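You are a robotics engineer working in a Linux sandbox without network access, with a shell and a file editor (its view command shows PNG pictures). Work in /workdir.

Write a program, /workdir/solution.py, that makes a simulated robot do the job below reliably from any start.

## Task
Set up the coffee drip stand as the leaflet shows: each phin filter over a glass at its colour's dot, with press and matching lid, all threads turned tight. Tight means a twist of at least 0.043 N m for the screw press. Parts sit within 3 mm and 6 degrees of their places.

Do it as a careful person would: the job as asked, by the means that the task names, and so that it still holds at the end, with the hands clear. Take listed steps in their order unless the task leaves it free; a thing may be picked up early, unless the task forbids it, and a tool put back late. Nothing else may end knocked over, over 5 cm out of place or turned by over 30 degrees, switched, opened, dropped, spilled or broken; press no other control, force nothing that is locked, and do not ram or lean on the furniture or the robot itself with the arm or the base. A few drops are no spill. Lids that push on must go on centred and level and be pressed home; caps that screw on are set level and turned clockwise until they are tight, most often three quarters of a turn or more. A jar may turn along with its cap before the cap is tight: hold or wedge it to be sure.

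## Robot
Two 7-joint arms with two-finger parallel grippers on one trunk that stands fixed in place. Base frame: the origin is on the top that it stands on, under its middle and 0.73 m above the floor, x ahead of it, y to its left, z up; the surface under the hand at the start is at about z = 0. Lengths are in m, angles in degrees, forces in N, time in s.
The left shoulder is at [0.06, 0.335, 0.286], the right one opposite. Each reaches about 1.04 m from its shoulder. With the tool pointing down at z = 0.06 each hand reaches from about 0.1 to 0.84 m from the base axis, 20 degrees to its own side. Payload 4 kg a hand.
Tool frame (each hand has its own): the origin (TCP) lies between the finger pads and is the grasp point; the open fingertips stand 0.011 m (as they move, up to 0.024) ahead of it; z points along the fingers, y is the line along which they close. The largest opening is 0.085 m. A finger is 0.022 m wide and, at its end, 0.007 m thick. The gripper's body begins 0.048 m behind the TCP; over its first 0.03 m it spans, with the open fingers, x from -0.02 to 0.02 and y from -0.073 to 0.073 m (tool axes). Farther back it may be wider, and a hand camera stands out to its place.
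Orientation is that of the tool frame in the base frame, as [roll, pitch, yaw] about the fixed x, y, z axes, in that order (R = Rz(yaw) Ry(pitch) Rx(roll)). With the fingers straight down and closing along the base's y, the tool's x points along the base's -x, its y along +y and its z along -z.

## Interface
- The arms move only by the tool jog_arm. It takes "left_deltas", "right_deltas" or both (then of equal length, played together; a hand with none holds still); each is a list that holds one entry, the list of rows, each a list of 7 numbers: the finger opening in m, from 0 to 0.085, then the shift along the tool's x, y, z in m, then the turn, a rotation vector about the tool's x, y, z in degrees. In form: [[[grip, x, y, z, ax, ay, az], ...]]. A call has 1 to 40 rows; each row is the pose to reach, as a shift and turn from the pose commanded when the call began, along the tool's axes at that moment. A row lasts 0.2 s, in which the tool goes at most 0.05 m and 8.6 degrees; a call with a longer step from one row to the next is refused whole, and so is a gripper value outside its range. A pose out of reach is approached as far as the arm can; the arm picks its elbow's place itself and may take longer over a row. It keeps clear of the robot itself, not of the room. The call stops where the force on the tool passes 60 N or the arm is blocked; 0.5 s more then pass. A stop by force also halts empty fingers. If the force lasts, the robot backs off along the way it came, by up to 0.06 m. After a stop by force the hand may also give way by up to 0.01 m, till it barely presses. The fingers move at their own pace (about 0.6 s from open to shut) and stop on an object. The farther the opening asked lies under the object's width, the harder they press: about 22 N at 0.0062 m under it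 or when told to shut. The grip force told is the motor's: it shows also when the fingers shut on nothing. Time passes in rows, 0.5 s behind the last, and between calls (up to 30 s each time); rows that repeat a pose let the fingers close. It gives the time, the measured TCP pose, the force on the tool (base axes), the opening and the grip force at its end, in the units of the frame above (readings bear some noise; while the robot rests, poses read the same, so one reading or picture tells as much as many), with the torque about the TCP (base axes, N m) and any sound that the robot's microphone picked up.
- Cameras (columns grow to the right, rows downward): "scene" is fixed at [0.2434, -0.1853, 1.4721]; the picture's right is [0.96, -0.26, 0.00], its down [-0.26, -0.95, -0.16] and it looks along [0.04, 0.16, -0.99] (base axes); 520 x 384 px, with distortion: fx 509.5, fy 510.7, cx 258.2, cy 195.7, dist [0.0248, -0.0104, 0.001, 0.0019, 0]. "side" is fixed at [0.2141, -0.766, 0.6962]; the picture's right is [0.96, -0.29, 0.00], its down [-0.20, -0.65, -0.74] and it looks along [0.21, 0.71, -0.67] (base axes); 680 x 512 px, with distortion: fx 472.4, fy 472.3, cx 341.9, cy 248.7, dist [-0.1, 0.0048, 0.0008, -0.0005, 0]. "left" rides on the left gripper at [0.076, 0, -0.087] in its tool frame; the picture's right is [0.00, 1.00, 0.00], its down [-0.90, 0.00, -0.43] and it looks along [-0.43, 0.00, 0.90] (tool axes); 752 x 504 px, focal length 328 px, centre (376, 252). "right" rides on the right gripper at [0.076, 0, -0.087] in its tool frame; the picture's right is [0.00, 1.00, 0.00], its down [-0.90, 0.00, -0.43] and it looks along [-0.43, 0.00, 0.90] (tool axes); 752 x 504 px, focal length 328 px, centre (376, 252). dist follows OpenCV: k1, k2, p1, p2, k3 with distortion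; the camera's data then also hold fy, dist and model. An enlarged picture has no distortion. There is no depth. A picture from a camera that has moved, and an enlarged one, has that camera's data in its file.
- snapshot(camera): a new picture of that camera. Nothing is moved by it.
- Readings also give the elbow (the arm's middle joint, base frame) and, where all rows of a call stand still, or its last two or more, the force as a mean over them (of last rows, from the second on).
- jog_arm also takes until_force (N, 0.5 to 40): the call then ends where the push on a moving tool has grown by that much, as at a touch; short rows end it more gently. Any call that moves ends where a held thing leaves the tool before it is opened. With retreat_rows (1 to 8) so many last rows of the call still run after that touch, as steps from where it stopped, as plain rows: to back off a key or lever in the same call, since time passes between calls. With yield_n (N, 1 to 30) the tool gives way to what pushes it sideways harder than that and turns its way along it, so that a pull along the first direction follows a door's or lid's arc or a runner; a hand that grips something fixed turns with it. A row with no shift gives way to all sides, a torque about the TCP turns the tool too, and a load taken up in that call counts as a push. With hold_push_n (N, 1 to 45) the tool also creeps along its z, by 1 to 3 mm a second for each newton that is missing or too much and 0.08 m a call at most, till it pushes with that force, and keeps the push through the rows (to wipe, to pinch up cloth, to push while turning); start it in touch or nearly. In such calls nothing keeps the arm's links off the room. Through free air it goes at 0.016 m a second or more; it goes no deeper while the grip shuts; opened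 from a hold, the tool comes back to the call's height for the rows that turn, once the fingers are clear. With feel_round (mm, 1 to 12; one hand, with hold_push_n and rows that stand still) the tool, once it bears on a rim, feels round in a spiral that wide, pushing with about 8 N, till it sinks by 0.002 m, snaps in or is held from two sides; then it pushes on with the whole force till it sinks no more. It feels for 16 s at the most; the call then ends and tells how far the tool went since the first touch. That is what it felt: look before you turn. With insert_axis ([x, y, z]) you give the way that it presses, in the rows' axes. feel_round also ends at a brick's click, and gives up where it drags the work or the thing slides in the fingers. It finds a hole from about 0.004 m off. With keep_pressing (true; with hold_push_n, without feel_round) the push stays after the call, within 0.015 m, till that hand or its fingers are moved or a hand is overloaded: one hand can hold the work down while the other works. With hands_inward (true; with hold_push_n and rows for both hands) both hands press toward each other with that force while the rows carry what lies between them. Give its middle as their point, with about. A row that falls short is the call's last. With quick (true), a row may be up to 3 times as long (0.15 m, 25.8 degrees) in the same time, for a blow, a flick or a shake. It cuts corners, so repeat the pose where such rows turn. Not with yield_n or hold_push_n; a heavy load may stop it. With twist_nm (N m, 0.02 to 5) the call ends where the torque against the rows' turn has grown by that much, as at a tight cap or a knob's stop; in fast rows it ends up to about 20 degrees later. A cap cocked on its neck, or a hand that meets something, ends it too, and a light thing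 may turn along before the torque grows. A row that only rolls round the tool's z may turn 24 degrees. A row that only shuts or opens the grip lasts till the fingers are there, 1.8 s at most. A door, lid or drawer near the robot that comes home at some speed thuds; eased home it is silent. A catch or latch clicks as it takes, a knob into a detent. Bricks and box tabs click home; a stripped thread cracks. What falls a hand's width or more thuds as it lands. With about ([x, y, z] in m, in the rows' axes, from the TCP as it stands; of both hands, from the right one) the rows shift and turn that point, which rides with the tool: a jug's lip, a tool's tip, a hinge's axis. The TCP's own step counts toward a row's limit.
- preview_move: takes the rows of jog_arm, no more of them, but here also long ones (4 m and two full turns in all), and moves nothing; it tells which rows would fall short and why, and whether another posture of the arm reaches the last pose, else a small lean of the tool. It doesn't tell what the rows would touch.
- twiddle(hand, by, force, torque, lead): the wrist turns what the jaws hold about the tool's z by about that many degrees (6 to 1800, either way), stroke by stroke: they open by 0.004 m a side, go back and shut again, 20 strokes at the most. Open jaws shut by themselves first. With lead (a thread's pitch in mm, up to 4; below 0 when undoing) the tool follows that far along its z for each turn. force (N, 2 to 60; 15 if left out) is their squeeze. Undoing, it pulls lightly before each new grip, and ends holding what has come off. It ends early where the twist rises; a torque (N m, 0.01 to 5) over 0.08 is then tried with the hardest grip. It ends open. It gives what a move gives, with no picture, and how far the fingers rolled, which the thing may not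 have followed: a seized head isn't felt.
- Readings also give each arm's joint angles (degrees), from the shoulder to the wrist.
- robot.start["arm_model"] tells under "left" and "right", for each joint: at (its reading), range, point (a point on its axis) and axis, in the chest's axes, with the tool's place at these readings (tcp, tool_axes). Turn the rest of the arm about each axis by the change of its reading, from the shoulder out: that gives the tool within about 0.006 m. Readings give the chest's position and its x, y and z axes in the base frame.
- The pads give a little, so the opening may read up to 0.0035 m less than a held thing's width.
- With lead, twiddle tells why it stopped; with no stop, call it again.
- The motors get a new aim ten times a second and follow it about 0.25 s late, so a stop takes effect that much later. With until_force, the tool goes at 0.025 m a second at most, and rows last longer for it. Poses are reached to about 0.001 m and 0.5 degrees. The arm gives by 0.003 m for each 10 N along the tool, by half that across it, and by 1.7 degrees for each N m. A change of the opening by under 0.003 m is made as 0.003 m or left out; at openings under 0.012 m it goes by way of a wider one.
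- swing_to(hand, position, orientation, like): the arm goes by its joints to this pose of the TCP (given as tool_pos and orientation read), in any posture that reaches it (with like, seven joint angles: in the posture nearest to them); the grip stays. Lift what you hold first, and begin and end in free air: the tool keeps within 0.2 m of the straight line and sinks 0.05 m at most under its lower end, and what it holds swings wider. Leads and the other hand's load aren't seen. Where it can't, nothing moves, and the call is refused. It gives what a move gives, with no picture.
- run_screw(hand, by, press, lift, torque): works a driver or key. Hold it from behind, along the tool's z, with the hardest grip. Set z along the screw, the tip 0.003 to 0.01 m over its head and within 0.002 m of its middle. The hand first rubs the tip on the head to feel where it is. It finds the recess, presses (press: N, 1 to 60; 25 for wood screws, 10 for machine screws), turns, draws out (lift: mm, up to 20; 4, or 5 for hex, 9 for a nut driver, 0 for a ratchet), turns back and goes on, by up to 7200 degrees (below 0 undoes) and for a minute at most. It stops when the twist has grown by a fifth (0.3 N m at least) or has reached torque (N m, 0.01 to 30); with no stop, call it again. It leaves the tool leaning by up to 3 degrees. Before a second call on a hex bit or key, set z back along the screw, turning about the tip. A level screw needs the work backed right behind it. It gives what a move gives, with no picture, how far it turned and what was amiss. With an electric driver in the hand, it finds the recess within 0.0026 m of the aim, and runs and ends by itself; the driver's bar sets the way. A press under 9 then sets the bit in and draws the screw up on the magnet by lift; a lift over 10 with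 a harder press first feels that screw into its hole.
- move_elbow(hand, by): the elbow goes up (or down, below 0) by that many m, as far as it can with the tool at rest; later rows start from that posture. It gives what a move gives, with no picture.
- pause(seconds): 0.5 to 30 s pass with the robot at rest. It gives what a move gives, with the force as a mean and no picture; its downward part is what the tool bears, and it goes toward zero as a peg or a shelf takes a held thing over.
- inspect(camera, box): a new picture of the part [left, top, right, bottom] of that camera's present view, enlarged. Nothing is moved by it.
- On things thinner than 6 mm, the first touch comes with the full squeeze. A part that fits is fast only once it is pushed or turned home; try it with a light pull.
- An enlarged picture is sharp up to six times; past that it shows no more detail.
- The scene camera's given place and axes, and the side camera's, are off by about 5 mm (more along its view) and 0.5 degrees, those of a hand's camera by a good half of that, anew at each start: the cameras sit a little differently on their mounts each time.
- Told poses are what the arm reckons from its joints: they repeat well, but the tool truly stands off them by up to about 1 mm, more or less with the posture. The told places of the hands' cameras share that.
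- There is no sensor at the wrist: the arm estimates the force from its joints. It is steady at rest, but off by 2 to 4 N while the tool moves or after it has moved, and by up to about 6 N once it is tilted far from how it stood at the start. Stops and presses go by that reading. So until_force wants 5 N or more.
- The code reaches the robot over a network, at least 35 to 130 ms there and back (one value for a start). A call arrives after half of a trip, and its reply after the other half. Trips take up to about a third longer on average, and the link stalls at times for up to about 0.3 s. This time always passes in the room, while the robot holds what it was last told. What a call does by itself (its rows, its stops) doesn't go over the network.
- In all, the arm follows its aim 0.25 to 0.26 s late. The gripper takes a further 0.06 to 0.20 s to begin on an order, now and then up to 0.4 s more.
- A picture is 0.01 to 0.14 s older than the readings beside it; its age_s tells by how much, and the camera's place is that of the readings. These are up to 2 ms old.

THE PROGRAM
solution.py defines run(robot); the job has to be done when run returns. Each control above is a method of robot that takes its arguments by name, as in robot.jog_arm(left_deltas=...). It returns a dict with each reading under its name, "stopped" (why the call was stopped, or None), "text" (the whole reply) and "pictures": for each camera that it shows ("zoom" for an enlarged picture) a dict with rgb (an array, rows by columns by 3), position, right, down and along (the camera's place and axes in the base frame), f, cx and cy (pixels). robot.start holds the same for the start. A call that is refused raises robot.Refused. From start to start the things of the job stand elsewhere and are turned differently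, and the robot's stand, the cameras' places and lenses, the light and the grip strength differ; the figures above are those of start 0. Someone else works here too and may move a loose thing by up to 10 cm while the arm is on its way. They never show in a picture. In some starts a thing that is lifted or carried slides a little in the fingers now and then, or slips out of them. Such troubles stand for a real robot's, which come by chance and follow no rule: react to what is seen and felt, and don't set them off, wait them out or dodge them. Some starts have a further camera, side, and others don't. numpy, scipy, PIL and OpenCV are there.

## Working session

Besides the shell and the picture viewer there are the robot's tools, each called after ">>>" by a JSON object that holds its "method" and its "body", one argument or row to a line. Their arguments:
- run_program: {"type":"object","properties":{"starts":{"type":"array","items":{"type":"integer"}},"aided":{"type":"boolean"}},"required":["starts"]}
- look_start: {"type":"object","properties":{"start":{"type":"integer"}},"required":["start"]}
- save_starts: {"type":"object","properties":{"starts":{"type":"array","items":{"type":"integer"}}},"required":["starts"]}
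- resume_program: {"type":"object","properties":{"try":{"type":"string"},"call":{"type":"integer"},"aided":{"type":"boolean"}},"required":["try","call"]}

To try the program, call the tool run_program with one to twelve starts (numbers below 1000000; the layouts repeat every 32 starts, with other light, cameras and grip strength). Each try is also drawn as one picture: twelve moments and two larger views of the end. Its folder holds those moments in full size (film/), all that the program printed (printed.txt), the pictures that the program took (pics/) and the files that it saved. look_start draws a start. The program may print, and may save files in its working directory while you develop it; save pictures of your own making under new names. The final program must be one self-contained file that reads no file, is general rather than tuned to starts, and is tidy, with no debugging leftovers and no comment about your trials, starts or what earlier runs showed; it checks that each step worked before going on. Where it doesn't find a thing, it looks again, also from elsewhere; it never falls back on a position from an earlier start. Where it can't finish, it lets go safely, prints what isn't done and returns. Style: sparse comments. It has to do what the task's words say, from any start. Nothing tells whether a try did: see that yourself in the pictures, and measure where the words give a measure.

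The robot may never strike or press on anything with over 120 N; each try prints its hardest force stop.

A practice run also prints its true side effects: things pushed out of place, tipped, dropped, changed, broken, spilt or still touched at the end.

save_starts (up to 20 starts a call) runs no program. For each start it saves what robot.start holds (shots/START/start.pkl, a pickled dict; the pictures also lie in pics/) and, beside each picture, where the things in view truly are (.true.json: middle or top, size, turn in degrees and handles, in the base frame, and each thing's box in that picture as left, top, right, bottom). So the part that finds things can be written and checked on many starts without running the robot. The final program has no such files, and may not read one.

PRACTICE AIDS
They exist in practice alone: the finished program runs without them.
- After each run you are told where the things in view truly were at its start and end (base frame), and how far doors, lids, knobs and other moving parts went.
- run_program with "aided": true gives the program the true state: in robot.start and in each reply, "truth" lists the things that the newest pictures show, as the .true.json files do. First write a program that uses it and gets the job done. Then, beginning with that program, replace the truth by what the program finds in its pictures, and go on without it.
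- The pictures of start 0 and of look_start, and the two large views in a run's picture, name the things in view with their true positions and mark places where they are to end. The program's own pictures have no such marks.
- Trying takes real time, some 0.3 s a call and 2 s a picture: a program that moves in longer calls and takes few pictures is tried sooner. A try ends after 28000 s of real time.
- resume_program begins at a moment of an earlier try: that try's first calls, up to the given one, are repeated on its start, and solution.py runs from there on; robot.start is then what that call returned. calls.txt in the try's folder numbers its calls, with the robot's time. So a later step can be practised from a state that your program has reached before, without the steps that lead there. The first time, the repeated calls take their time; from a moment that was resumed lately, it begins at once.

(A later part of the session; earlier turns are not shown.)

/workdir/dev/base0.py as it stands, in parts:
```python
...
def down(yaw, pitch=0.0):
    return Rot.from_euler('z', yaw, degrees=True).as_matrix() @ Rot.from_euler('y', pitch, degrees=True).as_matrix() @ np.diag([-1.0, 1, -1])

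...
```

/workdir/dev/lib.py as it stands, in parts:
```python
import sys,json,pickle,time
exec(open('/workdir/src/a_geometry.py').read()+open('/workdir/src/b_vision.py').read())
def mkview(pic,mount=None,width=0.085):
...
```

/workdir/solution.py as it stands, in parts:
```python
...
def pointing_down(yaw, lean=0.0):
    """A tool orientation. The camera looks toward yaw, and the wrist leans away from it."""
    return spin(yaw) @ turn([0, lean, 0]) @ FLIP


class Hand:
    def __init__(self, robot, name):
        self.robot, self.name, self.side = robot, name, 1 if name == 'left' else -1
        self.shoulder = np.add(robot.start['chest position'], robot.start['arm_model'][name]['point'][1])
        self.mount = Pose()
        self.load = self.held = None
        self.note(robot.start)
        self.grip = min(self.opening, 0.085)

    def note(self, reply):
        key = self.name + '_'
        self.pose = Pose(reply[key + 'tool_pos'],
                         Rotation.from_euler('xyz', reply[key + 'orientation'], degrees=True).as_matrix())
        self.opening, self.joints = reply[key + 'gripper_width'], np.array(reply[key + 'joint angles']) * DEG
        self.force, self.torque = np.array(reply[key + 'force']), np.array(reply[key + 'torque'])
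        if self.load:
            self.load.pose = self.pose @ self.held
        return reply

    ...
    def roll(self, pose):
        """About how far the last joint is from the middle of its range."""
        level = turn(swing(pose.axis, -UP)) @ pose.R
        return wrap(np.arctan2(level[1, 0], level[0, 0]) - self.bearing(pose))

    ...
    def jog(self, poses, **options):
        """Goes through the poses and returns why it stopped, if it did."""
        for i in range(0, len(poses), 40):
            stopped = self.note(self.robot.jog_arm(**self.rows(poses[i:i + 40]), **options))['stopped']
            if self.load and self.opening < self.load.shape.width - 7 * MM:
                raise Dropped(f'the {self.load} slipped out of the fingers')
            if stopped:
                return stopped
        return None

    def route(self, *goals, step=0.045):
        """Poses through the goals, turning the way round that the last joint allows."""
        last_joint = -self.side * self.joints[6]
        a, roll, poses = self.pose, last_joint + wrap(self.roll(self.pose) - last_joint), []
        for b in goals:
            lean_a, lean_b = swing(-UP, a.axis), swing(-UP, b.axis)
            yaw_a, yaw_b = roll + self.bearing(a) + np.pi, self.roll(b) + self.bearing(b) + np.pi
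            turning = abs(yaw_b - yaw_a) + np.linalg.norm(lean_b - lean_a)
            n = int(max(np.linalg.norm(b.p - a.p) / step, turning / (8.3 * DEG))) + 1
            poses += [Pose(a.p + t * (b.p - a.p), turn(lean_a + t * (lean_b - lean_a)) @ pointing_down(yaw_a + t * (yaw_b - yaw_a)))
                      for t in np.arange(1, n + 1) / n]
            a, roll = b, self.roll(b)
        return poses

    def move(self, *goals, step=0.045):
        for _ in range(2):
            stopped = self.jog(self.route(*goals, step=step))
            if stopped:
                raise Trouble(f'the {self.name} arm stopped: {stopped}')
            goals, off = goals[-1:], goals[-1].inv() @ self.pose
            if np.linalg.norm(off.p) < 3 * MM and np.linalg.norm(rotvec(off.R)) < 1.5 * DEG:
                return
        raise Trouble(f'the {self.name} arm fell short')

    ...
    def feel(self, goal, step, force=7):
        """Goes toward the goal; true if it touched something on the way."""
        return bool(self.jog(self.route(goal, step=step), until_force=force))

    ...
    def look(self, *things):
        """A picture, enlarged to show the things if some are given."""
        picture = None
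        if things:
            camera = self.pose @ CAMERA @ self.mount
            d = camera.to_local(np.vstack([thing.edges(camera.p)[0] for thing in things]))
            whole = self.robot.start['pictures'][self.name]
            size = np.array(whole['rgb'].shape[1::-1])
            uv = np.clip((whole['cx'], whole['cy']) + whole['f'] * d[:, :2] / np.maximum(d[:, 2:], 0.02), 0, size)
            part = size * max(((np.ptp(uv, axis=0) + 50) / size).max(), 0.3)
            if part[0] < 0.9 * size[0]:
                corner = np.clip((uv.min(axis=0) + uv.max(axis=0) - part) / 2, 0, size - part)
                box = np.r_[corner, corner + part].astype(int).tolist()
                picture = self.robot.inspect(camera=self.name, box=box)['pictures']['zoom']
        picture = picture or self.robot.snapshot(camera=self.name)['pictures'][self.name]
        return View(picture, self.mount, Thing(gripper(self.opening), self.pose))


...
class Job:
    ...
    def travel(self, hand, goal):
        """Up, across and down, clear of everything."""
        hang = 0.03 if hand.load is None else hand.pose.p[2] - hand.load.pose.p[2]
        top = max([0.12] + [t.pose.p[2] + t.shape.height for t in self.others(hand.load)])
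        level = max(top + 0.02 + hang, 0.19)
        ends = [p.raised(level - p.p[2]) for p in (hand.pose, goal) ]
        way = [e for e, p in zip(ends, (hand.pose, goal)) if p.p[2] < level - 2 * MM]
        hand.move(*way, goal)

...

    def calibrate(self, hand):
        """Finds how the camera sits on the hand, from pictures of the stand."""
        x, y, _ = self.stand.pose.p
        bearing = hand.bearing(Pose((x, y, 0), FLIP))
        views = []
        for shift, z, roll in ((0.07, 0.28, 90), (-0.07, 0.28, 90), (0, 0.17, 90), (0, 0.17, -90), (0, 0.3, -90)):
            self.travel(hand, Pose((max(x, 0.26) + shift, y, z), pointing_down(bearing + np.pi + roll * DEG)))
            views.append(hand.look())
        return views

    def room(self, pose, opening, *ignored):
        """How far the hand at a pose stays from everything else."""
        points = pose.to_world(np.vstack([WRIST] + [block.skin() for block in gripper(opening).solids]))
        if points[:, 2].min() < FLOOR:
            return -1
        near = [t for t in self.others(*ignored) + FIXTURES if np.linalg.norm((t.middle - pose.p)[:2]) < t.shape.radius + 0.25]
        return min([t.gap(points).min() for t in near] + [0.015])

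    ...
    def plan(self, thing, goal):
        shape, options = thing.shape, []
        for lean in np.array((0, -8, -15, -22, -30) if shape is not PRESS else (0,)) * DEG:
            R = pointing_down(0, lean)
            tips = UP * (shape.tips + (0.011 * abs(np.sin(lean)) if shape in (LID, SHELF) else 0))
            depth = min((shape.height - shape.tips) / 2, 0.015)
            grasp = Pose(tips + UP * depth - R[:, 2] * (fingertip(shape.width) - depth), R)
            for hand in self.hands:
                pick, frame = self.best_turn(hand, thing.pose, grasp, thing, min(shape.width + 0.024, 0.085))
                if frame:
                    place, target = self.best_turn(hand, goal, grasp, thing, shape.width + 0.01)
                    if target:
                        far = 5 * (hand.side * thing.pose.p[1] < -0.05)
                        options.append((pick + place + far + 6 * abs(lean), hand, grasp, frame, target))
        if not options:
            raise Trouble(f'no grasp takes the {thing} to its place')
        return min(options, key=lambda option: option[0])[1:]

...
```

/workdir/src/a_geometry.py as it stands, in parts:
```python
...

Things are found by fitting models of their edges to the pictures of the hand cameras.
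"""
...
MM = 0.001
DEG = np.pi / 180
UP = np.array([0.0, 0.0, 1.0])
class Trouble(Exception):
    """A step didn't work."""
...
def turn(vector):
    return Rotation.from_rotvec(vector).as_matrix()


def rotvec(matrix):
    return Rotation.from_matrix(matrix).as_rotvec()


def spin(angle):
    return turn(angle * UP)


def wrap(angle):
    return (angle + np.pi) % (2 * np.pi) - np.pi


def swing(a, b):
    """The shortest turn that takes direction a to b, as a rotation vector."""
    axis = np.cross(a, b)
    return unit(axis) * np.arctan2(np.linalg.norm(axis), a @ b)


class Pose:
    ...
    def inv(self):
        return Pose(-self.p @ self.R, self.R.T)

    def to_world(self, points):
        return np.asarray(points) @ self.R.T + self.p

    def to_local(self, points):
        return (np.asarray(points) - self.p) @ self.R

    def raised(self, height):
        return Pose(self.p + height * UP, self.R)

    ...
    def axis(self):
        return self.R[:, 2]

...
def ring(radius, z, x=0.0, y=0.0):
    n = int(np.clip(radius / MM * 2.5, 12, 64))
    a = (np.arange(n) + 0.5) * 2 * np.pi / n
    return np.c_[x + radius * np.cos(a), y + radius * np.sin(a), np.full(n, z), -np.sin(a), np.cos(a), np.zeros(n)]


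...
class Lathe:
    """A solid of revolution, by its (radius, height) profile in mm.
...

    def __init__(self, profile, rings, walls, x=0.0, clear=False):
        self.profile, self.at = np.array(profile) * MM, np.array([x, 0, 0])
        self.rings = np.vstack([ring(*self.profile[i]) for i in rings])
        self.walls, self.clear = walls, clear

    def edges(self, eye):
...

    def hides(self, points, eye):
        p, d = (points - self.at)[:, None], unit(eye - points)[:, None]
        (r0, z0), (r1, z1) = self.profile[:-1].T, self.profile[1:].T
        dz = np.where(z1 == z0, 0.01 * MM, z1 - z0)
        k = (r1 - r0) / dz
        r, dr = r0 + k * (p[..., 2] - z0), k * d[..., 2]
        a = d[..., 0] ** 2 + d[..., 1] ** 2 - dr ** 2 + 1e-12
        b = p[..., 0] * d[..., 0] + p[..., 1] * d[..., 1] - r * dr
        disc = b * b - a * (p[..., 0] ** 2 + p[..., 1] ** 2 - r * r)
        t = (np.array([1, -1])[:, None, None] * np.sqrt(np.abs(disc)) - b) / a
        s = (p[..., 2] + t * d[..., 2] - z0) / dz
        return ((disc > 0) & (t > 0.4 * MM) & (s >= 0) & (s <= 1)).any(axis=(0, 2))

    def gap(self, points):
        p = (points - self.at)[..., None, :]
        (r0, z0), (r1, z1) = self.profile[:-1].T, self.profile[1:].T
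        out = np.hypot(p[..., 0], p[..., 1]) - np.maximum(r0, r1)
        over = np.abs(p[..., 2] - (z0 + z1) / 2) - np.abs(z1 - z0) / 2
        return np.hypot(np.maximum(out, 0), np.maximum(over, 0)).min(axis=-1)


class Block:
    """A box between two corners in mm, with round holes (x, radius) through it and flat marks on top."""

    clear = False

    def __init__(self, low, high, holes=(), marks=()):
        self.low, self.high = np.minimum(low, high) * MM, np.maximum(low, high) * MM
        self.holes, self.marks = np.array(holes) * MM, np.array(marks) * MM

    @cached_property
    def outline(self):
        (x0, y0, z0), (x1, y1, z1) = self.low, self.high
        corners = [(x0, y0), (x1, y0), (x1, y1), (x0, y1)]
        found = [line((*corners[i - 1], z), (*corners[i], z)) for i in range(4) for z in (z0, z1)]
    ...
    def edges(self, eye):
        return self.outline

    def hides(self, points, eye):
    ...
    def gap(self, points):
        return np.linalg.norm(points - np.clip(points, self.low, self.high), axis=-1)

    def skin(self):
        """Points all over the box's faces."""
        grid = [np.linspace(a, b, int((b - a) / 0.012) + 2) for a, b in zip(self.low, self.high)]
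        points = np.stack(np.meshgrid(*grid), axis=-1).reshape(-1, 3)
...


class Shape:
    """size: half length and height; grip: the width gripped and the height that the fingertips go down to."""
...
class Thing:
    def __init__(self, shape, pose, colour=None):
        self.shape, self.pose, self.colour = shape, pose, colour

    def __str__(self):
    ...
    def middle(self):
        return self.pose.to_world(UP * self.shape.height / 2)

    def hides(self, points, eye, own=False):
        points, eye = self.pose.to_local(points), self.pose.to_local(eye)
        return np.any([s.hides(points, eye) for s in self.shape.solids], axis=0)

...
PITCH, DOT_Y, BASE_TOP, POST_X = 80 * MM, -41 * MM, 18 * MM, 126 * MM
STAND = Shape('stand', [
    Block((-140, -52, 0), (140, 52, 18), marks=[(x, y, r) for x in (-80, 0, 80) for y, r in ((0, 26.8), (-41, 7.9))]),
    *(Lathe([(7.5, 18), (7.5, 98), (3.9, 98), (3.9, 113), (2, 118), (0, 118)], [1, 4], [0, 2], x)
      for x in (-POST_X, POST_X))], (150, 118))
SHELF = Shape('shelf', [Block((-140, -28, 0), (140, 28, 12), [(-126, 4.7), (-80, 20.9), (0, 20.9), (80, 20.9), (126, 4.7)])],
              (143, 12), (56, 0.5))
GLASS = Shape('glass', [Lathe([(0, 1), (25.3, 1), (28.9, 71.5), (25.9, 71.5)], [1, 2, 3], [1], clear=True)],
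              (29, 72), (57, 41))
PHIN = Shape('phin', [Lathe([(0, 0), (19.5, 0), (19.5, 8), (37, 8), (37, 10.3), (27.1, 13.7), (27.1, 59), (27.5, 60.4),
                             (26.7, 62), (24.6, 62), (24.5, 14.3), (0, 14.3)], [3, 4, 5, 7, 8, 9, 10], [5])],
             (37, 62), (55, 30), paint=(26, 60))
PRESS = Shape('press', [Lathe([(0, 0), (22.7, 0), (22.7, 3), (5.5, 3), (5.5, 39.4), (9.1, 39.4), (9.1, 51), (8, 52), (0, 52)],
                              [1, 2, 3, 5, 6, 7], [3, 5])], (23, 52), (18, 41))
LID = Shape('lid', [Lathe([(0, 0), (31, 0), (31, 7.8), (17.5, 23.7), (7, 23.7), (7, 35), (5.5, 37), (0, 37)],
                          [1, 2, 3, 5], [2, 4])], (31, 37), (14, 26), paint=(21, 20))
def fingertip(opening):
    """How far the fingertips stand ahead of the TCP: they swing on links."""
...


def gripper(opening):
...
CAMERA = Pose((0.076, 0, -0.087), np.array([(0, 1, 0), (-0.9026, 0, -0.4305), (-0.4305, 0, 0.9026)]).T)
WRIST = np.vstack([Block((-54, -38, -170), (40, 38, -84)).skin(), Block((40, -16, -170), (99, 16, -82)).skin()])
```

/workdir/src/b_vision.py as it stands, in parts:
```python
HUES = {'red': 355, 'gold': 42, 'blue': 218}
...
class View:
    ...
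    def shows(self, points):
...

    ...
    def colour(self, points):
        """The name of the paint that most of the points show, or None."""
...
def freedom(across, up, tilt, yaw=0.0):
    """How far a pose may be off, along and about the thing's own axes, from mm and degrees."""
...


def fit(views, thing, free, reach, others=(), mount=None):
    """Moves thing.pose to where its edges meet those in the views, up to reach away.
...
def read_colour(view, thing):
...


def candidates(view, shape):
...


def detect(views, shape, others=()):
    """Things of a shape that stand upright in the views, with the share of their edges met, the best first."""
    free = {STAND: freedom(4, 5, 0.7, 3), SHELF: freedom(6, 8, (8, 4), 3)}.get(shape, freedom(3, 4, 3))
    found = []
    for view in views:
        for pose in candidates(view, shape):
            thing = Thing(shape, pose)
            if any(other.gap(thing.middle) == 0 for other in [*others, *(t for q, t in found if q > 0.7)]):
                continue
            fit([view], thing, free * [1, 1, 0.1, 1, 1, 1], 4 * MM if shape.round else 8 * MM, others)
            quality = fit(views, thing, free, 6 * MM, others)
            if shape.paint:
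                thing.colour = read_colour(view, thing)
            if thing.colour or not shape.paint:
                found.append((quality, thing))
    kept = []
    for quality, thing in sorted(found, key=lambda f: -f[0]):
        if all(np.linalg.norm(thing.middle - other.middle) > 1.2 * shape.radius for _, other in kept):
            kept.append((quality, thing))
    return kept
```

```bash
cd /workdir; mkdir -p old; cp -r src old/src1
python3 - <<'E'
import re
p='src/a_geometry.py'; s=open(p).read()
s=s.replace("def __init__(self, profile, rings, walls, x=0.0, clear=False):","def __init__(self, profile, rings, walls, x=0.0):")
s=s.replace("        self.walls, self.clear = walls, clear\n","        self.walls = walls\n")
s=s.replace("    clear = False\n\n","")
s=s.replace(", [1], clear=True)],",", [1])],")
s=s.replace("def hides(self, points, eye, own=False):","def hides(self, points, eye):")
s=s.replace("""    def __init__(self, shape, pose, colour=None):
        self.shape, self.pose, self.colour = shape, pose, colour
""","""    def __init__(self, shape, pose, colour=None):
        self.shape, self.pose, self.colour, self.quality = shape, pose, colour, 0.0
""")
open(p,'w').write(s)

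p='src/b_vision.py'; s=open(p).read()
i=s.index('def detect(')
s=s[:i]+'''def detect(views, shape, others=()):
    """Things of a shape that stand upright in two views or more, the best match first."""
    free = {STAND: freedom(4, 5, 0.7, 3), SHELF: freedom(6, 8, (8, 4), 3)}.get(shape, freedom(3, 4, 3))
    found = []
    for view in views:
        for pose in candidates(view, shape):
            thing = Thing(shape, pose)
            known = [*others, *(t for t in found if t.quality > 0.7)]
            if any(other.gap(thing.middle) == 0 for other in known) or sum(v.shows(thing.middle[None])[0] for v in views) < 2:
                continue
            fit([view], thing, free * [1, 1, 0.1, 1, 1, 1], 4 * MM if shape.round else 8 * MM, others)
            thing.quality = fit(views, thing, free, 6 * MM, others)
            thing.colour = read_colour(view, thing) if shape.paint else None
            if thing.quality > (0.42 if shape in (GLASS, PRESS) else 0.66) and (thing.colour or not shape.paint):
                found.append(thing)
    kept = []
    for thing in sorted(found, key=lambda t: -t.quality):
        if all(np.linalg.norm(thing.middle - other.middle) > 1.2 * shape.radius for other in kept):
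            kept.append(thing)
    return kept
'''
open(p,'w').write(s)
E
cat > src/c_hand.py <<'E'


FLIP = np.diag([-1.0, 1, -1])
TOOL_LENGTH, SHORTEST, LONGEST = 0.31, 0.258, 0.715
MAST = np.array([0.02, 0.0])


def pointing_down(yaw, lean=0.0):
    """A tool orientation. The camera looks toward yaw, and the wrist leans to the camera's side."""
    return spin(yaw) @ turn([0, -lean, 0]) @ FLIP


class Hand:
    def __init__(self, robot, name):
        self.robot, self.name, self.side = robot, name, 1 if name == 'left' else -1
        self.shoulder = np.add(robot.start['chest position'], robot.start['arm_model'][name]['point'][1])
        self.mount = Pose()
        self.load = self.held = None
        self.parked = False
        self.note(robot.start)
        self.grip = min(self.opening, 0.085)

    def note(self, reply):
        key = self.name + '_'
        self.pose = Pose(reply[key + 'tool_pos'],
                         Rotation.from_euler('xyz', reply[key + 'orientation'], degrees=True).as_matrix())
        self.opening, self.joints = reply[key + 'gripper_width'], np.array(reply[key + 'joint angles']) * DEG
        self.force = np.array(reply[key + 'force'])
        self.reply = reply  #D
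        if self.load:
            self.load.pose = self.pose @ self.held
        return reply['stopped']

    def wrist(self, pose):
        return pose.p - TOOL_LENGTH * pose.axis - self.shoulder

    def bearing(self, pose):
        x, y, _ = self.wrist(pose)
        return np.arctan2(y, x)

    def roll(self, pose):
        """About how far the last joint is from the middle of its range."""
        level = turn(swing(pose.axis, -UP)) @ pose.R
        return wrap(np.arctan2(level[1, 0], level[0, 0]) - self.bearing(pose))

    def upright(self, place, roll=0.0):
        return Pose(place, pointing_down(self.bearing(Pose(place, FLIP)) + np.pi + roll))

    def margin(self, pose):
        """How far a pose lies within the arm's reach, with the arm clear of the mast."""
        wrist, mast = self.wrist(pose), MAST - self.shoulder[:2]
        nearest = wrist[:2] * np.clip(mast @ wrist[:2] / (wrist[:2] @ wrist[:2]), 0, 1)
        length = np.linalg.norm(wrist)
        return min(length - SHORTEST, LONGEST - length, np.linalg.norm(nearest - mast) - 0.12)

    def reaches(self, pose):
        return pose.axis[2] < -0.5 and self.margin(pose) > 0 and abs(self.roll(pose)) < 120 * DEG

    def play(self, rows, **options):
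        """Runs rows of jog_arm and returns why they stopped, if they did."""
        self.parked = False
        stopped = self.note(self.robot.jog_arm(**{self.name + '_deltas': [np.array(rows).tolist()]}, **options))
        if self.load and self.opening < self.load.shape.width - 7 * MM:
            raise Trouble(f'the {self.load} slipped out of the fingers')
        return stopped

    def jog(self, poses, **options):
        for i in range(0, len(poses), 40):
            steps = [self.pose.inv() @ pose for pose in poses[i:i + 40]]
            stopped = self.play([np.r_[self.grip, s.p, rotvec(s.R) / DEG] for s in steps], **options)
            if stopped:
                return stopped
        return None

    def route(self, *goals, step=0.045):
        """Poses through the goals, turning the way round that the last joint allows."""
        last_joint = -self.side * self.joints[6]
        a, roll, poses = self.pose, last_joint + wrap(self.roll(self.pose) - last_joint), []
        for b in goals:
            lean_a, lean_b = swing(-UP, a.axis), swing(-UP, b.axis)
            yaw_a, yaw_b = roll + self.bearing(a) + np.pi, self.roll(b) + self.bearing(b) + np.pi
            turning = abs(yaw_b - yaw_a) + np.linalg.norm(lean_b - lean_a)
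            n = int(max(np.linalg.norm(b.p - a.p) / step, turning / (8.3 * DEG))) + 1
            for t in np.arange(1, n + 1) / n:
                poses.append(Pose(a.p + t * (b.p - a.p),
                                  turn(lean_a + t * (lean_b - lean_a)) @ pointing_down(yaw_a + t * (yaw_b - yaw_a))))
            a, roll = b, self.roll(b)
        return poses

    def move(self, *goals, step=0.045):
        for _ in range(2):
            stopped = self.jog(self.route(*goals, step=step))
            if stopped:
                raise Trouble(f'the {self.name} arm stopped: {stopped}')
            goals, off = goals[-1:], goals[-1].inv() @ self.pose
            if np.linalg.norm(off.p) < 3 * MM and np.linalg.norm(rotvec(off.R)) < 1.5 * DEG:
                return
            log('short', off.p / MM, rotvec(off.R) / DEG, self.joints / DEG, self.reply['text'][-300:])  #D
        raise Trouble(f'the {self.name} arm fell short')

    def settle(self, goal):
        """Moves, and takes out what is left of the move's error."""
        self.move(goal)
        for _ in range(3):
            off = goal.inv() @ self.pose
            if np.linalg.norm(off.p[:2]) < 0.3 * MM and np.linalg.norm(rotvec(off.R)) < 0.25 * DEG:
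                return
            self.jog(self.route(goal))

    def feel(self, goal, step, force=7):
        """Goes toward the goal; true if it touched something on the way."""
        return bool(self.jog(self.route(goal, step=step), until_force=force))

    def set_grip(self, opening):
        self.grip = float(np.clip(opening, 0, 0.085))
        self.play([[self.grip, 0, 0, 0, 0, 0, 0]])

    def rise(self, level):
        if self.pose.p[2] < level - 3 * MM:
            self.move(self.pose.raised(level - self.pose.p[2]))

    def park(self):
        """Goes out to its own side, in a posture with room for every joint."""
        if not self.parked:
            self.rise(0.32)
            place = Pose((0.3, self.side * 0.5, 0.32), FLIP)
            bearing = self.bearing(place) / DEG
            try:
                self.note(self.robot.swing_to(hand=self.name, position=place.p.tolist(), orientation=[180, 0, bearing],
                                              like=[-self.side * bearing, 0, 0, 110, 0, 70, 0]))
            except self.robot.Refused:
                self.move(self.upright(place.p))
            self.parked = True

    def look(self, *things):
        """A picture, enlarged to show the things if some are given."""
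        picture = None
        if things:
            camera = self.pose @ CAMERA @ self.mount
            d = camera.to_local(np.vstack([thing.edges(camera.p)[0] for thing in things]))
            whole = self.robot.start['pictures'][self.name]
            size = np.array(whole['rgb'].shape[1::-1])
            uv = np.clip((whole['cx'], whole['cy']) + whole['f'] * d[:, :2] / np.maximum(d[:, 2:], 0.02), 0, size)
            part = size * max(((np.ptp(uv, axis=0) + 60) / size).max(), 0.3)
            if part[0] < 0.9 * size[0]:
                corner = np.clip((uv.min(axis=0) + uv.max(axis=0) - part) / 2, 0, size - part)
                box = np.r_[corner, corner + part].astype(int).tolist()
                picture = self.robot.inspect(camera=self.name, box=box)['pictures']['zoom']
        picture = picture or self.robot.snapshot(camera=self.name)['pictures'][self.name]
        COUNT[0] += 1  #D
        return View(picture, self.mount, Thing(gripper(self.opening), self.pose))
E
cat > src/d_job.py <<'E'


FIXTURES = [Thing(Shape('robot', [Lathe([(0, 0), (55, 0), (55, top), (0, top)], [1], [])]), Pose((x, y, 0)))
            for x, y, top in ((*MAST, 900), (0.06, 0.335, 350), (0.06, -0.335, 350))]
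TRAY_TOP, CLEAR = 6.5 * MM, 15 * MM
# How high over its support's foot each part comes to rest, and how deep it goes in on the way, in mm.
SEATS = {GLASS: (13.3, 5), SHELF: (98, 20), PHIN: (2.5, 8), PRESS: (29, 33), LID: (56, 12)}
SCREWED_HOME, LEAD, STROKE, PUSH = 24 * MM, 0.8 * MM, 280 * DEG, 4.5 * MM
SEEN = 0.6


class Slot:
    """A place for a part: on the thing in another slot, x along it."""

    def __init__(self, shape, colour=None, base=None, x=0.0):
        self.shape, self.colour, self.base, self.x = shape, colour, base, x
        self.thing, self.done = None, False

    def __str__(self):
        return f'{self.shape.name} at the {self.colour} dot' if self.colour else self.shape.name

    def takes(self, thing):
        return thing.shape is self.shape and thing.colour in (None, self.colour)

    @property
    def pose(self):
        return self.base.thing.pose @ Pose((self.x, 0, SEATS[self.shape][0] * MM))

    def holds(self, thing):
        """Whether the thing sits right, if not yet screwed down."""
        off = self.pose.inv() @ thing.pose
        ends = off.to_world([(0, 0, 0)] if self.shape.round else [(-POST_X, 0, 0), (POST_X, 0, 0)])
        x, y, z = np.abs(np.abs(ends) - (0 if self.shape.round else POST_X, 0, 0)).max(axis=0)
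        if self.shape is PRESS:
            return np.hypot(x, y) < 4 * MM and -8 * MM < off.p[2] < 4 * MM
        return np.hypot(x, y) < 2.8 * MM and z < 2.2 * MM and off.tilt < 4 * DEG


class Job:
    def __init__(self, robot):
        self.hands = self.left, self.right = Hand(robot, 'left'), Hand(robot, 'right')
        self.things, self.root, self.slots = [], Slot(STAND), []
        self.origin = None

    @property
    def stand(self):
        return self.root.thing

    def others(self, *things):
        return [t for t in self.things if t not in things]

    def loose(self):
        return self.others(self.stand, *(slot.thing for slot in self.slots))

    def use(self, hand):
        (self.left if hand is self.right else self.right).park()
        return hand

    def level(self, hand):
        """The height at which the hand and its load clear everything."""
        hang = hand.pose.p[2] - hand.load.pose.p[2] if hand.load else 0.03
        return max([STAND.height] + [t.pose.p[2] + t.shape.height for t in self.others(hand.load)]) + 0.025 + hang

    def travel(self, hand, goal):
        """Up, across and down, with a long load kept away from the robot."""
        level, out = self.level(hand), 0.16 + (hand.load.shape.radius if hand.load else 0)
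        high = [end.raised(max(level - end.p[2], 0)) for end in (hand.pose, goal)]
        wide = [Pose((max(end.p[0], out), *end.p[1:]), end.R) for end in high]
        way = [hand.pose, high[0], *wide, high[1], goal]
        hand.move(*(b for a, b in zip(way, way[1:-1]) if np.linalg.norm(b.p - a.p) > 3 * MM), goal)

    # Looking

    def overview(self, hand, x, y):
        """Two pictures of the place, taken crosswise from above."""
        views = []
        self.use(hand)
        for yaw, ahead in ((np.pi, 0.04), (np.pi / 2, 0.0)):
            poses = [Pose((x + ahead, y, 0.31), pointing_down(way * yaw)) for way in (1, -1)]
            self.travel(hand, min(poses, key=lambda pose: abs(hand.roll(pose))))
            views.append(hand.look())
        return views

    def find_stand(self):
        for hand, x, y in ((self.left, 0.29, 0.1), (self.right, 0.3, 0.03), (self.left, 0.3, 0.22),
                           (self.left, 0.42, 0.1), (self.right, 0.33, -0.15)):
            found = detect(self.overview(hand, x, y), STAND)
            log('stand', [(t.quality, t.pose.p) for t in found])  #D
            if found:
                return found[0]
        raise Trouble('the stand was not found')

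    def calibrate(self, hand):
        """Finds how the camera sits on the hand, from pictures of the stand."""
        x, y, _ = self.stand.pose.p
        views = []
        self.use(hand)
        for shift, z, roll in ((0.07, 0.28, 90), (-0.07, 0.28, 90), (0, 0.18, 90), (0, 0.18, -90), (0, 0.3, -90)):
            pose = hand.upright((max(x, 0.27) + shift, min(y, 0.14), z), roll * DEG)
            self.travel(hand, pose)
            views.append(hand.look())
        for count in range(1, len(views) + 1):
            fit(views[:count], self.stand, freedom(3, 0.3, 0, 2), 12 * MM, mount=hand.mount)
        fit(views, self.stand, freedom(3, 0, 0, 2), 2 * MM, mount=hand.mount)
        worst = min(fit([view], Thing(STAND, self.stand.pose), freedom(0.5, 0.5, 0, 0.2), 2 * MM) for view in views)
        log('calibrate', hand.name, worst, hand.mount.p / MM, rotvec(hand.mount.R) / DEG, self.stand.pose.p / MM)  #D
        if worst < SEEN:
            raise Trouble('the pictures of the stand do not agree')
        return views

    def read_dots(self, views):
        dots = {}
        for x in (-PITCH, 0, PITCH):
            points = self.stand.pose.to_world(ring(4 * MM, BASE_TOP, x, DOT_Y)[:, :3])
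            names = [view.colour(points) for view in views]
            dots[max(HUES, key=names.count)] = x
        if len(dots) < 3:
            raise Trouble('the colours of the dots are unclear')
        return dots

    def prepare(self):
        """Finds the stand, checks the cameras on it and lists the leaflet's steps."""
        self.things = [self.find_stand()]
        self.root.thing = self.things[0]
        for hand in self.hands:
            hand.mount = Pose()
        views = self.calibrate(self.left)
        self.survey(self.left, 0.35, 0.35)
        dots = self.read_dots(views + self.calibrate(self.right))
        self.survey(self.right, 0.33, -0.28)
        shelf = Slot(SHELF, None, self.root)
        phins = [Slot(PHIN, colour, shelf, x) for colour, x in dots.items()]
        self.slots = [Slot(GLASS, colour, self.root, x) for colour, x in dots.items()] + [shelf] + phins
        self.slots += [Slot(shape, phin.colour, phin) for shape in (PRESS, LID) for phin in phins]

    def survey(self, hand, x, y):
        """Finds the loose things round a place anew."""
        views = self.overview(hand, x, y)
        self.things = self.others(*(t for t in self.loose() if all(view.shows(t.middle[None])[0] for view in views)))
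        for shape in (SHELF, PHIN, LID, GLASS, PRESS):
            if not self.slots or any(slot.shape is shape and not slot.thing for slot in self.slots):
                for thing in detect(views, shape, self.things):
                    twins = [t for t in self.loose() if t.shape is shape and t.colour == thing.colour]
                    if shape not in (GLASS, PRESS):
                        self.things = self.others(*twins)
                    self.things.append(thing)
        log('survey', hand.name, x, y, [f'{t} {t.quality:.2f} {(t.pose.p / MM).astype(int)} {t.pose.tilt / DEG:.0f}' for t in self.loose()])  #D

    def find(self, slot):
        """A loose thing for the slot, looked for from more and more places."""
        hands = self.hands if slot.shape.paint else self.hands[::-1]
        places = [(hand, x, hand.side * y) for x, y in ((0.34, 0.31), (0.33, 0.12), (0.47, 0.22), (0.24, 0.2), (0.34, 0.47))
                  for hand in hands]
        while True:
            fitting = [thing for thing in self.loose() if slot.takes(thing)]
            if fitting:
                return max(fitting, key=lambda thing: thing.quality)
            if not places:
                raise Trouble(f'no {slot} was found')
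            self.survey(*places.pop(0))

    def refit(self, view, thing, free, reach):
        """Corrects a thing's pose from a picture, if that shows it."""
        trial = Thing(thing.shape, thing.pose)
        quality = fit([view], trial, free, reach, self.others(thing))
        log('  refit', COUNT[0], thing, round(quality, 2), (trial.pose.p - thing.pose.p) / MM, rotvec(trial.pose.R @ thing.pose.R.T) / DEG)  #D
        if quality > SEEN:
            thing.pose = trial.pose
        return quality > SEEN

    def refit_support(self, view, slot, across):
        support = slot.base.thing
        return self.refit(view, support, freedom(across, 0.2, 0, 0 if support.shape.round else across / 2), 2 * across * MM)

    def refit_load(self, view, hand):
        """Finds how the load sits in the fingers, where it may have slid."""
        load = hand.load
        if not self.refit(view, load, freedom((3, 0.7), 3, (0.7, 4), 0 if load.shape.round else 0.7), 6 * MM):
            raise Trouble(f'the {load} has shifted in the fingers')
        hand.held = hand.pose.inv() @ load.pose

    # Planning

    def room(self, pose, opening, *ignored):
        """How far the hand at a pose stays from everything else."""
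        points = pose.to_world(np.vstack([WRIST] + [block.skin() for block in gripper(opening).solids]))
        if points[:, 2].min() < TRAY_TOP:
            return -1
        near = [t for t in self.others(*ignored) + FIXTURES if np.linalg.norm((t.middle - pose.p)[:2]) < t.shape.radius + 0.25]
        return min([t.gap(points).min() for t in near] + [CLEAR])

    def best_turn(self, hand, pose, grasp, thing, opening):
        """The cost of the best way to turn a grasp about a thing at a pose, and the turn."""
        best = np.inf, None
        for angle in np.arange(0, 360, 15 if thing.shape.round else 180) * DEG:
            tool = pose @ Pose(R=spin(angle)) @ grasp
            if hand.reaches(tool) and hand.reaches(tool.raised(0.08)):
                room = self.room(tool, opening, thing)
                cost = (hand.roll(tool) / 2) ** 2 + 4 * (1 - room / CLEAR) ** 2
                if room > 2 * MM and cost < best[0]:
                    best = cost, Pose(R=spin(angle))
        return best

    def plan(self, thing, goal):
        """A hand and a grasp that take the thing to the goal, with the grasp's turn at both ends."""
        shape, options = thing.shape, []
        for lean in np.array((0, 8, 15, 22, 30)) * DEG:
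            R = pointing_down(0, lean)
            tips = UP * (shape.tips + (0.011 * np.sin(lean) if shape in (LID, SHELF) else 0))
            depth = min((shape.height - shape.tips) / 2, 0.015)
            grasp = Pose(tips + UP * depth - R[:, 2] * (fingertip(shape.width) - depth), R)
            for hand in self.hands:
                pick, first = self.best_turn(hand, thing.pose, grasp, thing, shape.width + 0.024)
                place, last = self.best_turn(hand, goal, grasp, thing, shape.width + 0.012) if first else (0, None)
                if last:
                    far = 5 * (hand.side * thing.pose.p[1] < -0.05)
                    options.append((pick + place + far + 6 * lean, hand, grasp, first, last))
        if not options:
            raise Trouble(f'no grasp takes the {thing} to its place')
        log('plan', thing, [(round(o[0], 1), o[1].name) for o in options])  #D
        return min(options, key=lambda option: option[0])[1:]

    # Acting

    def pick(self, hand, thing, grasp):
        shape = thing.shape
        hand.grip = shape.width + 0.024
        above = shape.height - shape.tips + CLEAR
        self.travel(hand, (thing.pose @ grasp).raised(above + 0.03))
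        free = freedom(3, 2, 1.5) if shape.round else freedom(4, 3, (3, 2), 2)
        if not self.refit(hand.look(thing), thing, free, 6 * MM):
            self.things.remove(thing)
            raise Trouble(f'the {thing} is no longer there')
        goal = thing.pose @ grasp
        hand.settle(goal.raised(above))
        if hand.feel(goal, 5 * MM) and hand.pose.p[2] > goal.p[2] + 3 * MM:
            self.things.remove(thing)
            raise Trouble(f'something is in the way of the grasp on the {thing}')
        hand.set_grip(0)
        log('  shut', hand.opening, (hand.pose.p - goal.p) / MM, hand.joints / DEG)  #D
        if abs(hand.opening + MM - shape.width) > 4 * MM:
            self.things.remove(thing)
            raise Trouble(f'the grasp on the {thing} missed')
        hand.load, hand.held, self.origin = thing, hand.pose.inv() @ thing.pose, thing.pose

    def release(self, hand):
        shape = hand.load.shape
        hand.load = None
        hand.set_grip(shape.width + 0.012)
        hand.move(hand.pose.raised(shape.height - shape.tips + 0.03))

    def place(self, hand, slot, turned):
        thing, entry = hand.load, SEATS[slot.shape][1] * MM

        def seated():
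            return slot.pose @ turned @ hand.held.inv()

        # The load hides its place, so the first look is from beside it.
        aside = seated().R @ ((-0.04, 0, 0) if thing.shape.round else (0, 0.11, 0))
        aside = aside if thing.shape.round or aside[0] > 0 else -aside
        x, y, _ = seated().p + aside
        self.travel(hand, Pose((max(x, 0.02 + 2 * thing.shape.radius), y, self.level(hand)), seated().R))
        view = hand.look()
        self.refit_load(view, hand)
        if not self.refit_support(view, slot, 3):
            raise Trouble(f'the {slot.base.thing} is not where it was')
        for _ in range(3):
            self.travel(hand, seated().raised(entry + CLEAR))
            view = hand.look(thing, slot.base.thing) if thing.shape.round else hand.look()
            self.refit_load(view, hand)
            self.refit_support(view, slot, 1.5)
            goal = seated()
            hand.settle(goal.raised(entry + 3 * MM))
            touched = hand.feel(goal.raised(-7 * MM), 1.5 * MM, 6)
            log('  down', touched, (hand.pose.p - goal.p) / MM, hand.force, hand.joints / DEG)  #D
            if touched and abs(hand.pose.p[2] - goal.p[2]) < (7 if thing.shape is LID else 2.5) * MM:
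                return self.release(hand)
        raise Trouble(f'the {thing} does not go into its place')

    def check(self, hand, slot, thing):
        """Looks whether the thing sits in the slot."""
        view = hand.look(thing)
        self.refit_support(view, slot, 1)
        seen = self.refit(view, thing, freedom(2, 1.5, 2, 0 if thing.shape.round else 1), 4 * MM)
        log('  sits', (slot.pose.inv() @ thing.pose).p / MM, thing.pose.tilt / DEG)  #D
        if not seen:
            self.things.remove(thing)
        if not seen or not (slot.holds(thing) or slot.shape is LID):
            raise Trouble(f'the {thing} does not sit right')

    def fill(self, slot):
        thing = self.find(slot)
        hand, grasp, first, last = self.plan(thing, slot.pose)
        thing.pose = thing.pose @ first
        self.pick(self.use(hand), thing, grasp)
        self.place(hand, slot, last)
        self.check(hand, slot, thing)
        if slot.shape is SHELF:
            thing.pose = Pose(thing.pose.p, self.stand.pose.R)
        thing.pose = Pose((*thing.pose.p[:2], slot.pose.p[2]), turn(swing(thing.pose.axis, UP)) @ thing.pose.R)
        slot.thing = thing

    def stroke(self, hand, start):
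        """Turns the knob clockwise while pressing the phin into its hole, so that the phin holds against the twist."""
        hand.settle(start)
        hand.set_grip(0)
        if abs(hand.opening + MM - PRESS.width) > 4 * MM:
            raise Trouble('the grasp on the knob missed')
        turns, sink = np.arange(13) / 12, LEAD * STROKE / (2 * np.pi)
        stopped = hand.play([(0, 0, 0, PUSH + t * sink, 0, 0, t * STROKE / DEG) for t in turns])
        push = hand.force[2]
        stopped = stopped or hand.play([(0, 0, 0, -PUSH, 0, 0, 0)] + [(0.026, 0, 0, -PUSH, 0, 0, -t * STROKE / DEG) for t in turns])
        hand.grip = 0.026
        log('  stroke', push, hand.force, hand.joints / DEG, (start.inv() @ hand.pose).p / MM, rotvec((start.inv() @ hand.pose).R) / DEG)  #D
        if stopped:
            raise Trouble(f'the turning stopped: {stopped}')
        return push - hand.force[2]

    def screw(self, slot):
        """Runs the press down to its stop, then turns on until the phin is dragged round with it."""
        press, phin = slot.thing, slot.base.thing
        knob = PRESS.tips + fingertip(PRESS.width)
        hand = self.use(max(self.hands, key=lambda h: min(h.margin(Pose(press.pose.p + knob * UP, FLIP)), 0.04) - 0.01 * h.parked))
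        for _ in range(5):
            hand.grip = 0.03
            self.travel(hand, hand.upright(press.pose.p + (knob + 0.035) * UP, 90 * DEG))
            view = hand.look(press, phin)
            if not self.refit_support(view, slot, 1.5):
                raise Trouble(f'the {phin} is not where it was')
            press.pose = phin.pose @ Pose((0, 0, phin.pose.to_local(press.pose.p)[2]))
            if not self.refit(view, press, freedom(0.3, 2, 1), 4 * MM):
                raise Trouble('the press is not to be seen in its phin')
            left = phin.pose.to_local(press.pose.p)[2] - SCREWED_HOME
            log('screw', hand.name, left / MM)  #D
            home = left < 0.9 * MM
            count = 3 if home else int(np.ceil(left / LEAD * 2 * np.pi / STROKE))
            pushes = []
            for k in range(count):
                height = SCREWED_HOME + max(left - k * LEAD * STROKE / (2 * np.pi), 0)
                start = hand.upright(phin.pose.to_world((0, 0, height + knob)), STROKE / 2)
                if k == 0:
                    hand.settle(start.raised(0.02))
                pushes.append(self.stroke(hand, start))
            press.pose = phin.pose @ Pose((0, 0, SCREWED_HOME))
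            if home and max(pushes[-2:]) > 4.5:
                return hand.move(hand.pose.raised(0.04))
        raise Trouble(f'the press in the {phin} does not get tight')

    def recover(self):
        """Puts back what a hand still holds and gets the fingers clear."""
        for hand in self.hands:
            if hand.parked:
                continue
            try:
                hand.set_grip(hand.grip)
                if hand.load:
                    goal = self.origin @ hand.held.inv()
                    self.travel(hand, goal.raised(0.03))
                    hand.feel(goal.raised(-0.01), 3 * MM)
                    self.release(hand)
            except Trouble as trouble:
                print(f'While recovering: {trouble}.')
                self.things = self.others(hand.load)
                hand.load = None
            hand.set_grip(hand.opening + 0.012)
            hand.rise(0.25)

    def run(self):
        failures = 0
        while failures < 4:
            slot = next((slot for slot in self.slots if not slot.done), None)
            try:
                if not self.slots:
                    self.prepare()
                elif not slot:
                    return
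                else:
                    log('=====', slot)  #D
                    if not slot.thing:
                        self.fill(slot)
                    if slot.shape is PRESS:
                        self.screw(slot)
                    slot.done = True
                failures = 0
            except Trouble as trouble:
                print(f'Trouble with the {slot or "stand"}: {trouble}.')
                failures += 1
                self.recover()


def run(robot):
    job = Job(robot)
    HANDS[:] = job.hands  #D
    for hand in job.hands:
        hand.park()
    job.run()
    for hand in job.hands:
        hand.park()
    undone = [str(slot) for slot in job.slots if not slot.done] if job.slots else ['everything']
    print(f'Not done: {", ".join(undone)}.' if undone else 'The drip stand is set up.')
E
cat > src/x_log.py <<'E'


np.set_printoptions(precision=2, suppress=True, linewidth=200)
COUNT, HANDS, LOG = [0], [], open('log.txt', 'w')
def log(*a):
    print(f"{max([h.reply['t'] for h in HANDS] + [0]):.0f}", *a, file=LOG, flush=True)
_print = print
def print(*a, **k):
    _print(*a, **k)
    if not k: log('!!', *a)
E
cat > dev/build.py <<'E'
import sys,re
# build.py [final] : concatenates the sources; 'final' strips the debug lines
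src=''.join(open(f'/workdir/src/{n}.py').read() for n in('a_geometry','b_vision','c_hand','d_job'))
if 'final' in sys.argv: src=''.join(l for l in src.splitlines(True) if not l.rstrip().endswith('#D'))
else:
    src+=open('/workdir/src/x_log.py').read().replace('_print = print','import builtins; _print = builtins.print')
    for a in sys.argv[1:]: src+=open(f'/workdir/src/{a}.py').read()
open('/workdir/solution.py','w').write(src)
compile(src,'s','exec')
E
python3 dev/build.py; wc solution.py
```

```text
 1000  5866 46946 solution.py
```

>>> {"method": "run_program", "body": {
  "starts": [0,1,10]
}}

```text
start 0: the program ran to its end; ended at 270 s after 173 calls; force stops 0; side effects: none; picture: runs/016_start0/film.png
truly, at the start (base frame, m): drip stand middle [0.318, 0.079, 0.059], turned -152.0 degrees; filter shelf middle [0.294, -0.381, 0.021], turned -4.0 degrees; drip glass middle [0.208, -0.196, 0.042], turned -94.0 degrees; gold phin middle [0.355, 0.304, 0.037], turned -90.0 degrees; gold phin lid middle [0.462, 0.434, 0.025], turned -90.0 degrees; drip glass middle [0.308, -0.204, 0.042], turned -94.0 degrees; red phin middle [0.462, 0.304, 0.037], turned -90.0 degrees; red phin lid middle [0.248, 0.434, 0.025], turned -90.0 degrees; drip glass middle [0.407, -0.212, 0.042], turned -94.0 degrees; blue phin middle [0.248, 0.304, 0.037], turned -90.0 degrees; blue phin lid middle [0.355, 0.434, 0.025], turned -90.0 degrees; screw press middle [0.201, -0.283, 0.032], turned -94.0 degrees; screw press middle [0.301, -0.29, 0.032], turned -94.0 degrees; screw press middle [0.401, -0.298, 0.032], turned -94.0 degrees; table chilli sauce bottle flip cap middle [0.43, 0.699, 0.177], turned to -0.0 degrees (shut 0.0, open 150.0);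 table chilli sauce bottle middle [0.43, 0.7, 0.091], turned 20.0 degrees
truly, at the end (base frame, m): drip stand middle [0.318, 0.079, 0.059], turned -152.0 degrees; filter shelf middle [0.296, -0.38, 0.021], turned -4.0 degrees; drip glass middle [0.317, 0.08, 0.049], turned -81.0 degrees; gold phin middle [0.355, 0.304, 0.037], turned -90.0 degrees; gold phin lid middle [0.462, 0.434, 0.025], turned -90.0 degrees; drip glass middle [0.247, 0.041, 0.049], turned -65.0 degrees; red phin middle [0.462, 0.304, 0.037], turned -90.0 degrees; red phin lid middle [0.248, 0.434, 0.025], turned -90.0 degrees; drip glass middle [0.389, 0.117, 0.049], turned -50.0 degrees; blue phin middle [0.248, 0.304, 0.037], turned -90.0 degrees; blue phin lid middle [0.355, 0.434, 0.025], turned -90.0 degrees; screw press middle [0.201, -0.283, 0.032], turned -94.0 degrees; screw press middle [0.301, -0.291, 0.032], turned -94.0 degrees; screw press middle [0.401, -0.298, 0.032], turned -94.0 degrees; table chilli sauce bottle middle [0.43, 0.7, 0.091], turned 20.0 degrees; phin tray middle [0.355, 0.389, 0.007], turned -90.0 degrees
truly, parts that move: table chilli sauce bottle flip cap turns from 0 (shut) to 150 (open) degrees: -0 at the start, -0 to -0 on the way, -0 at the end
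Trouble with the shelf: the stand is not where it was.
Trouble with the shelf: the stand is not where it was.
Trouble with the shelf: the stand is not where it was.
Trouble with the shelf: the stand is not where it was.
Not done: shelf, phin at the gold dot, phin at the red dot, phin at the blue dot, press at the gold dot, press at the red dot, press at the blue dot, lid at the gold dot, lid at the red dot, lid at the blue dot.

start 1: the program ran to its end; ended at 253 s after 166 calls; force stops 0; side effects: none; picture: runs/016_start1/film.png
truly, at the start (base frame, m): drip stand middle [0.271, 0.1, 0.059], turned -114.0 degrees; filter shelf middle [0.309, -0.345, 0.021], turned 1.0 degrees; drip glass middle [0.205, -0.17, 0.042], turned -89.0 degrees; gold phin middle [0.305, 0.354, 0.037], turned -90.0 degrees; gold phin lid middle [0.412, 0.484, 0.025], turned -90.0 degrees; drip glass middle [0.305, -0.167, 0.042], turned -89.0 degrees; red phin middle [0.412, 0.332, 0.037], turned -144.0 degrees; red phin lid middle [0.198, 0.484, 0.025], turned -90.0 degrees; drip glass middle [0.405, -0.165, 0.042], turned -89.0 degrees; blue phin middle [0.198, 0.354, 0.037], turned -90.0 degrees; blue phin lid middle [0.305, 0.484, 0.025], turned -90.0 degrees; screw press middle [0.207, -0.257, 0.032], turned -89.0 degrees; screw press middle [0.307, -0.254, 0.032], turned -89.0 degrees; screw press middle [0.407, -0.252, 0.032], turned -89.0 degrees; table chilli sauce bottle flip cap middle [0.38, 0.749, 0.177], turned to -0.0 degrees (shut 0.0, open 150.0); phin tray middle [0.305, 0.439, 0.007], turned -90.0 degrees
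truly, at the end (base frame, m): drip stand middle [0.271, 0.1, 0.059], turned -114.0 degrees; filter shelf middle [0.311, -0.339, 0.021], turned 1.0 degrees; drip glass middle [0.271, 0.1, 0.049], turned -68.0 degrees; gold phin middle [0.305, 0.354, 0.037], turned -90.0 degrees; gold phin lid middle [0.412, 0.484, 0.025], turned -90.0 degrees; drip glass middle [0.239, 0.027, 0.049], turned -53.0 degrees; red phin middle [0.412, 0.332, 0.037], turned -144.0 degrees; red phin lid middle [0.198, 0.484, 0.025], turned -90.0 degrees; drip glass middle [0.303, 0.173, 0.049], turned -52.0 degrees; blue phin middle [0.198, 0.354, 0.037], turned -90.0 degrees; blue phin lid middle [0.305, 0.484, 0.025], turned -90.0 degrees; screw press middle [0.207, -0.257, 0.032], turned -89.0 degrees; screw press middle [0.307, -0.254, 0.032], turned -89.0 degrees; screw press middle [0.407, -0.252, 0.032], turned -89.0 degrees; table chilli sauce bottle flip cap middle [0.38, 0.749, 0.177], turned to -0.0 degrees (shut 0.0, open 150.0); phin tray middle [0.305, 0.439, 0.007], turned -90.0 degrees
truly, parts that move: table chilli sauce bottle flip cap turns from 0 (shut) to 150 (open) degrees: -0 at the start, -0 to -0 on the way, -0 at the end
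Trouble with the shelf: the stand is not where it was.
Trouble with the shelf: the stand is not where it was.
Trouble with the shelf: the stand is not where it was.
Trouble with the shelf: the stand is not where it was.
Not done: shelf, phin at the gold dot, phin at the red dot, phin at the blue dot, press at the gold dot, press at the red dot, press at the blue dot, lid at the gold dot, lid at the red dot, lid at the blue dot.

start 10: the program ran to its end; ended at 715 s after 424 calls; force stops 0; side effects: none; picture: runs/016_start10/film.png
truly, at the start (base frame, m): drip stand middle [0.205, 0.195, 0.059], turned 176.0 degrees; filter shelf middle [0.337, -0.377, 0.021], turned 12.0 degrees; drip glass middle [0.205, -0.155, 0.042], turned -90.0 degrees; gold phin middle [0.305, 0.354, 0.037], turned -90.0 degrees; gold phin lid middle [0.412, 0.484, 0.025], turned -90.0 degrees; drip glass middle [0.305, -0.155, 0.042], turned -90.0 degrees; red phin middle [0.454, 0.241, 0.031], turned -27.0 degrees; red phin lid middle [0.198, 0.484, 0.025], turned -90.0 degrees; drip glass middle [0.405, -0.155, 0.042], turned -90.0 degrees; blue phin middle [0.198, 0.354, 0.037], turned -90.0 degrees; blue phin lid middle [0.305, 0.484, 0.025], turned -90.0 degrees; screw press middle [0.205, -0.242, 0.032], turned -90.0 degrees; screw press middle [0.305, -0.242, 0.032], turned -90.0 degrees; screw press middle [0.405, -0.242, 0.032], turned -90.0 degrees; table chilli sauce bottle flip cap middle [0.38, 0.749, 0.177], turned to -0.0 degrees (shut 0.0, open 150.0); table chilli sauce bottle middle [0.38, 0.75, 0.091], turned 20.0 degrees
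truly, at the end (base frame, m): drip stand middle [0.205, 0.195, 0.059], turned 176.0 degrees; filter shelf middle [0.206, 0.195, 0.104], turned -4.0 degrees; drip glass middle [0.205, 0.195, 0.049], turned -116.0 degrees; gold phin middle [0.285, 0.19, 0.131], turned 63.0 degrees; gold phin lid middle [0.412, 0.484, 0.025], turned -90.0 degrees; drip glass middle [0.125, 0.2, 0.049], turned -110.0 degrees; red phin middle [0.205, 0.195, 0.131], turned 153.0 degrees; red phin lid middle [0.198, 0.484, 0.025], turned -90.0 degrees; drip glass middle [0.285, 0.19, 0.049], turned -95.0 degrees; blue phin middle [0.125, 0.2, 0.131], turned -123.0 degrees; blue phin lid middle [0.305, 0.484, 0.025], turned -90.0 degrees; screw press middle [0.205, 0.195, 0.15], turned 165.0 degrees; screw press middle [0.285, 0.19, 0.15], turned 153.0 degrees; screw press middle [0.359, -0.153, 0.032], turned -86.0 degrees; table chilli sauce bottle flip cap middle [0.38, 0.749, 0.177], turned to -0.0 degrees (shut 0.0, open 150.0); phin tray middle [0.305, 0.439, 0.007], turned -90.0 degrees
truly, parts that move: table chilli sauce bottle flip cap turns from 0 (shut) to 150 (open) degrees: -0 at the start, -0 to -0 on the way, -0 at the end
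Trouble with the press at the blue dot: the grasp on the press missed.
Trouble with the press at the blue dot: the press is no longer there.
Trouble with the press at the blue dot: the press is no longer there.
Trouble with the press at the blue dot: the press is no longer there.
Not done: press at the blue dot, lid at the gold dot, lid at the red dot, lid at the blue dot.
```

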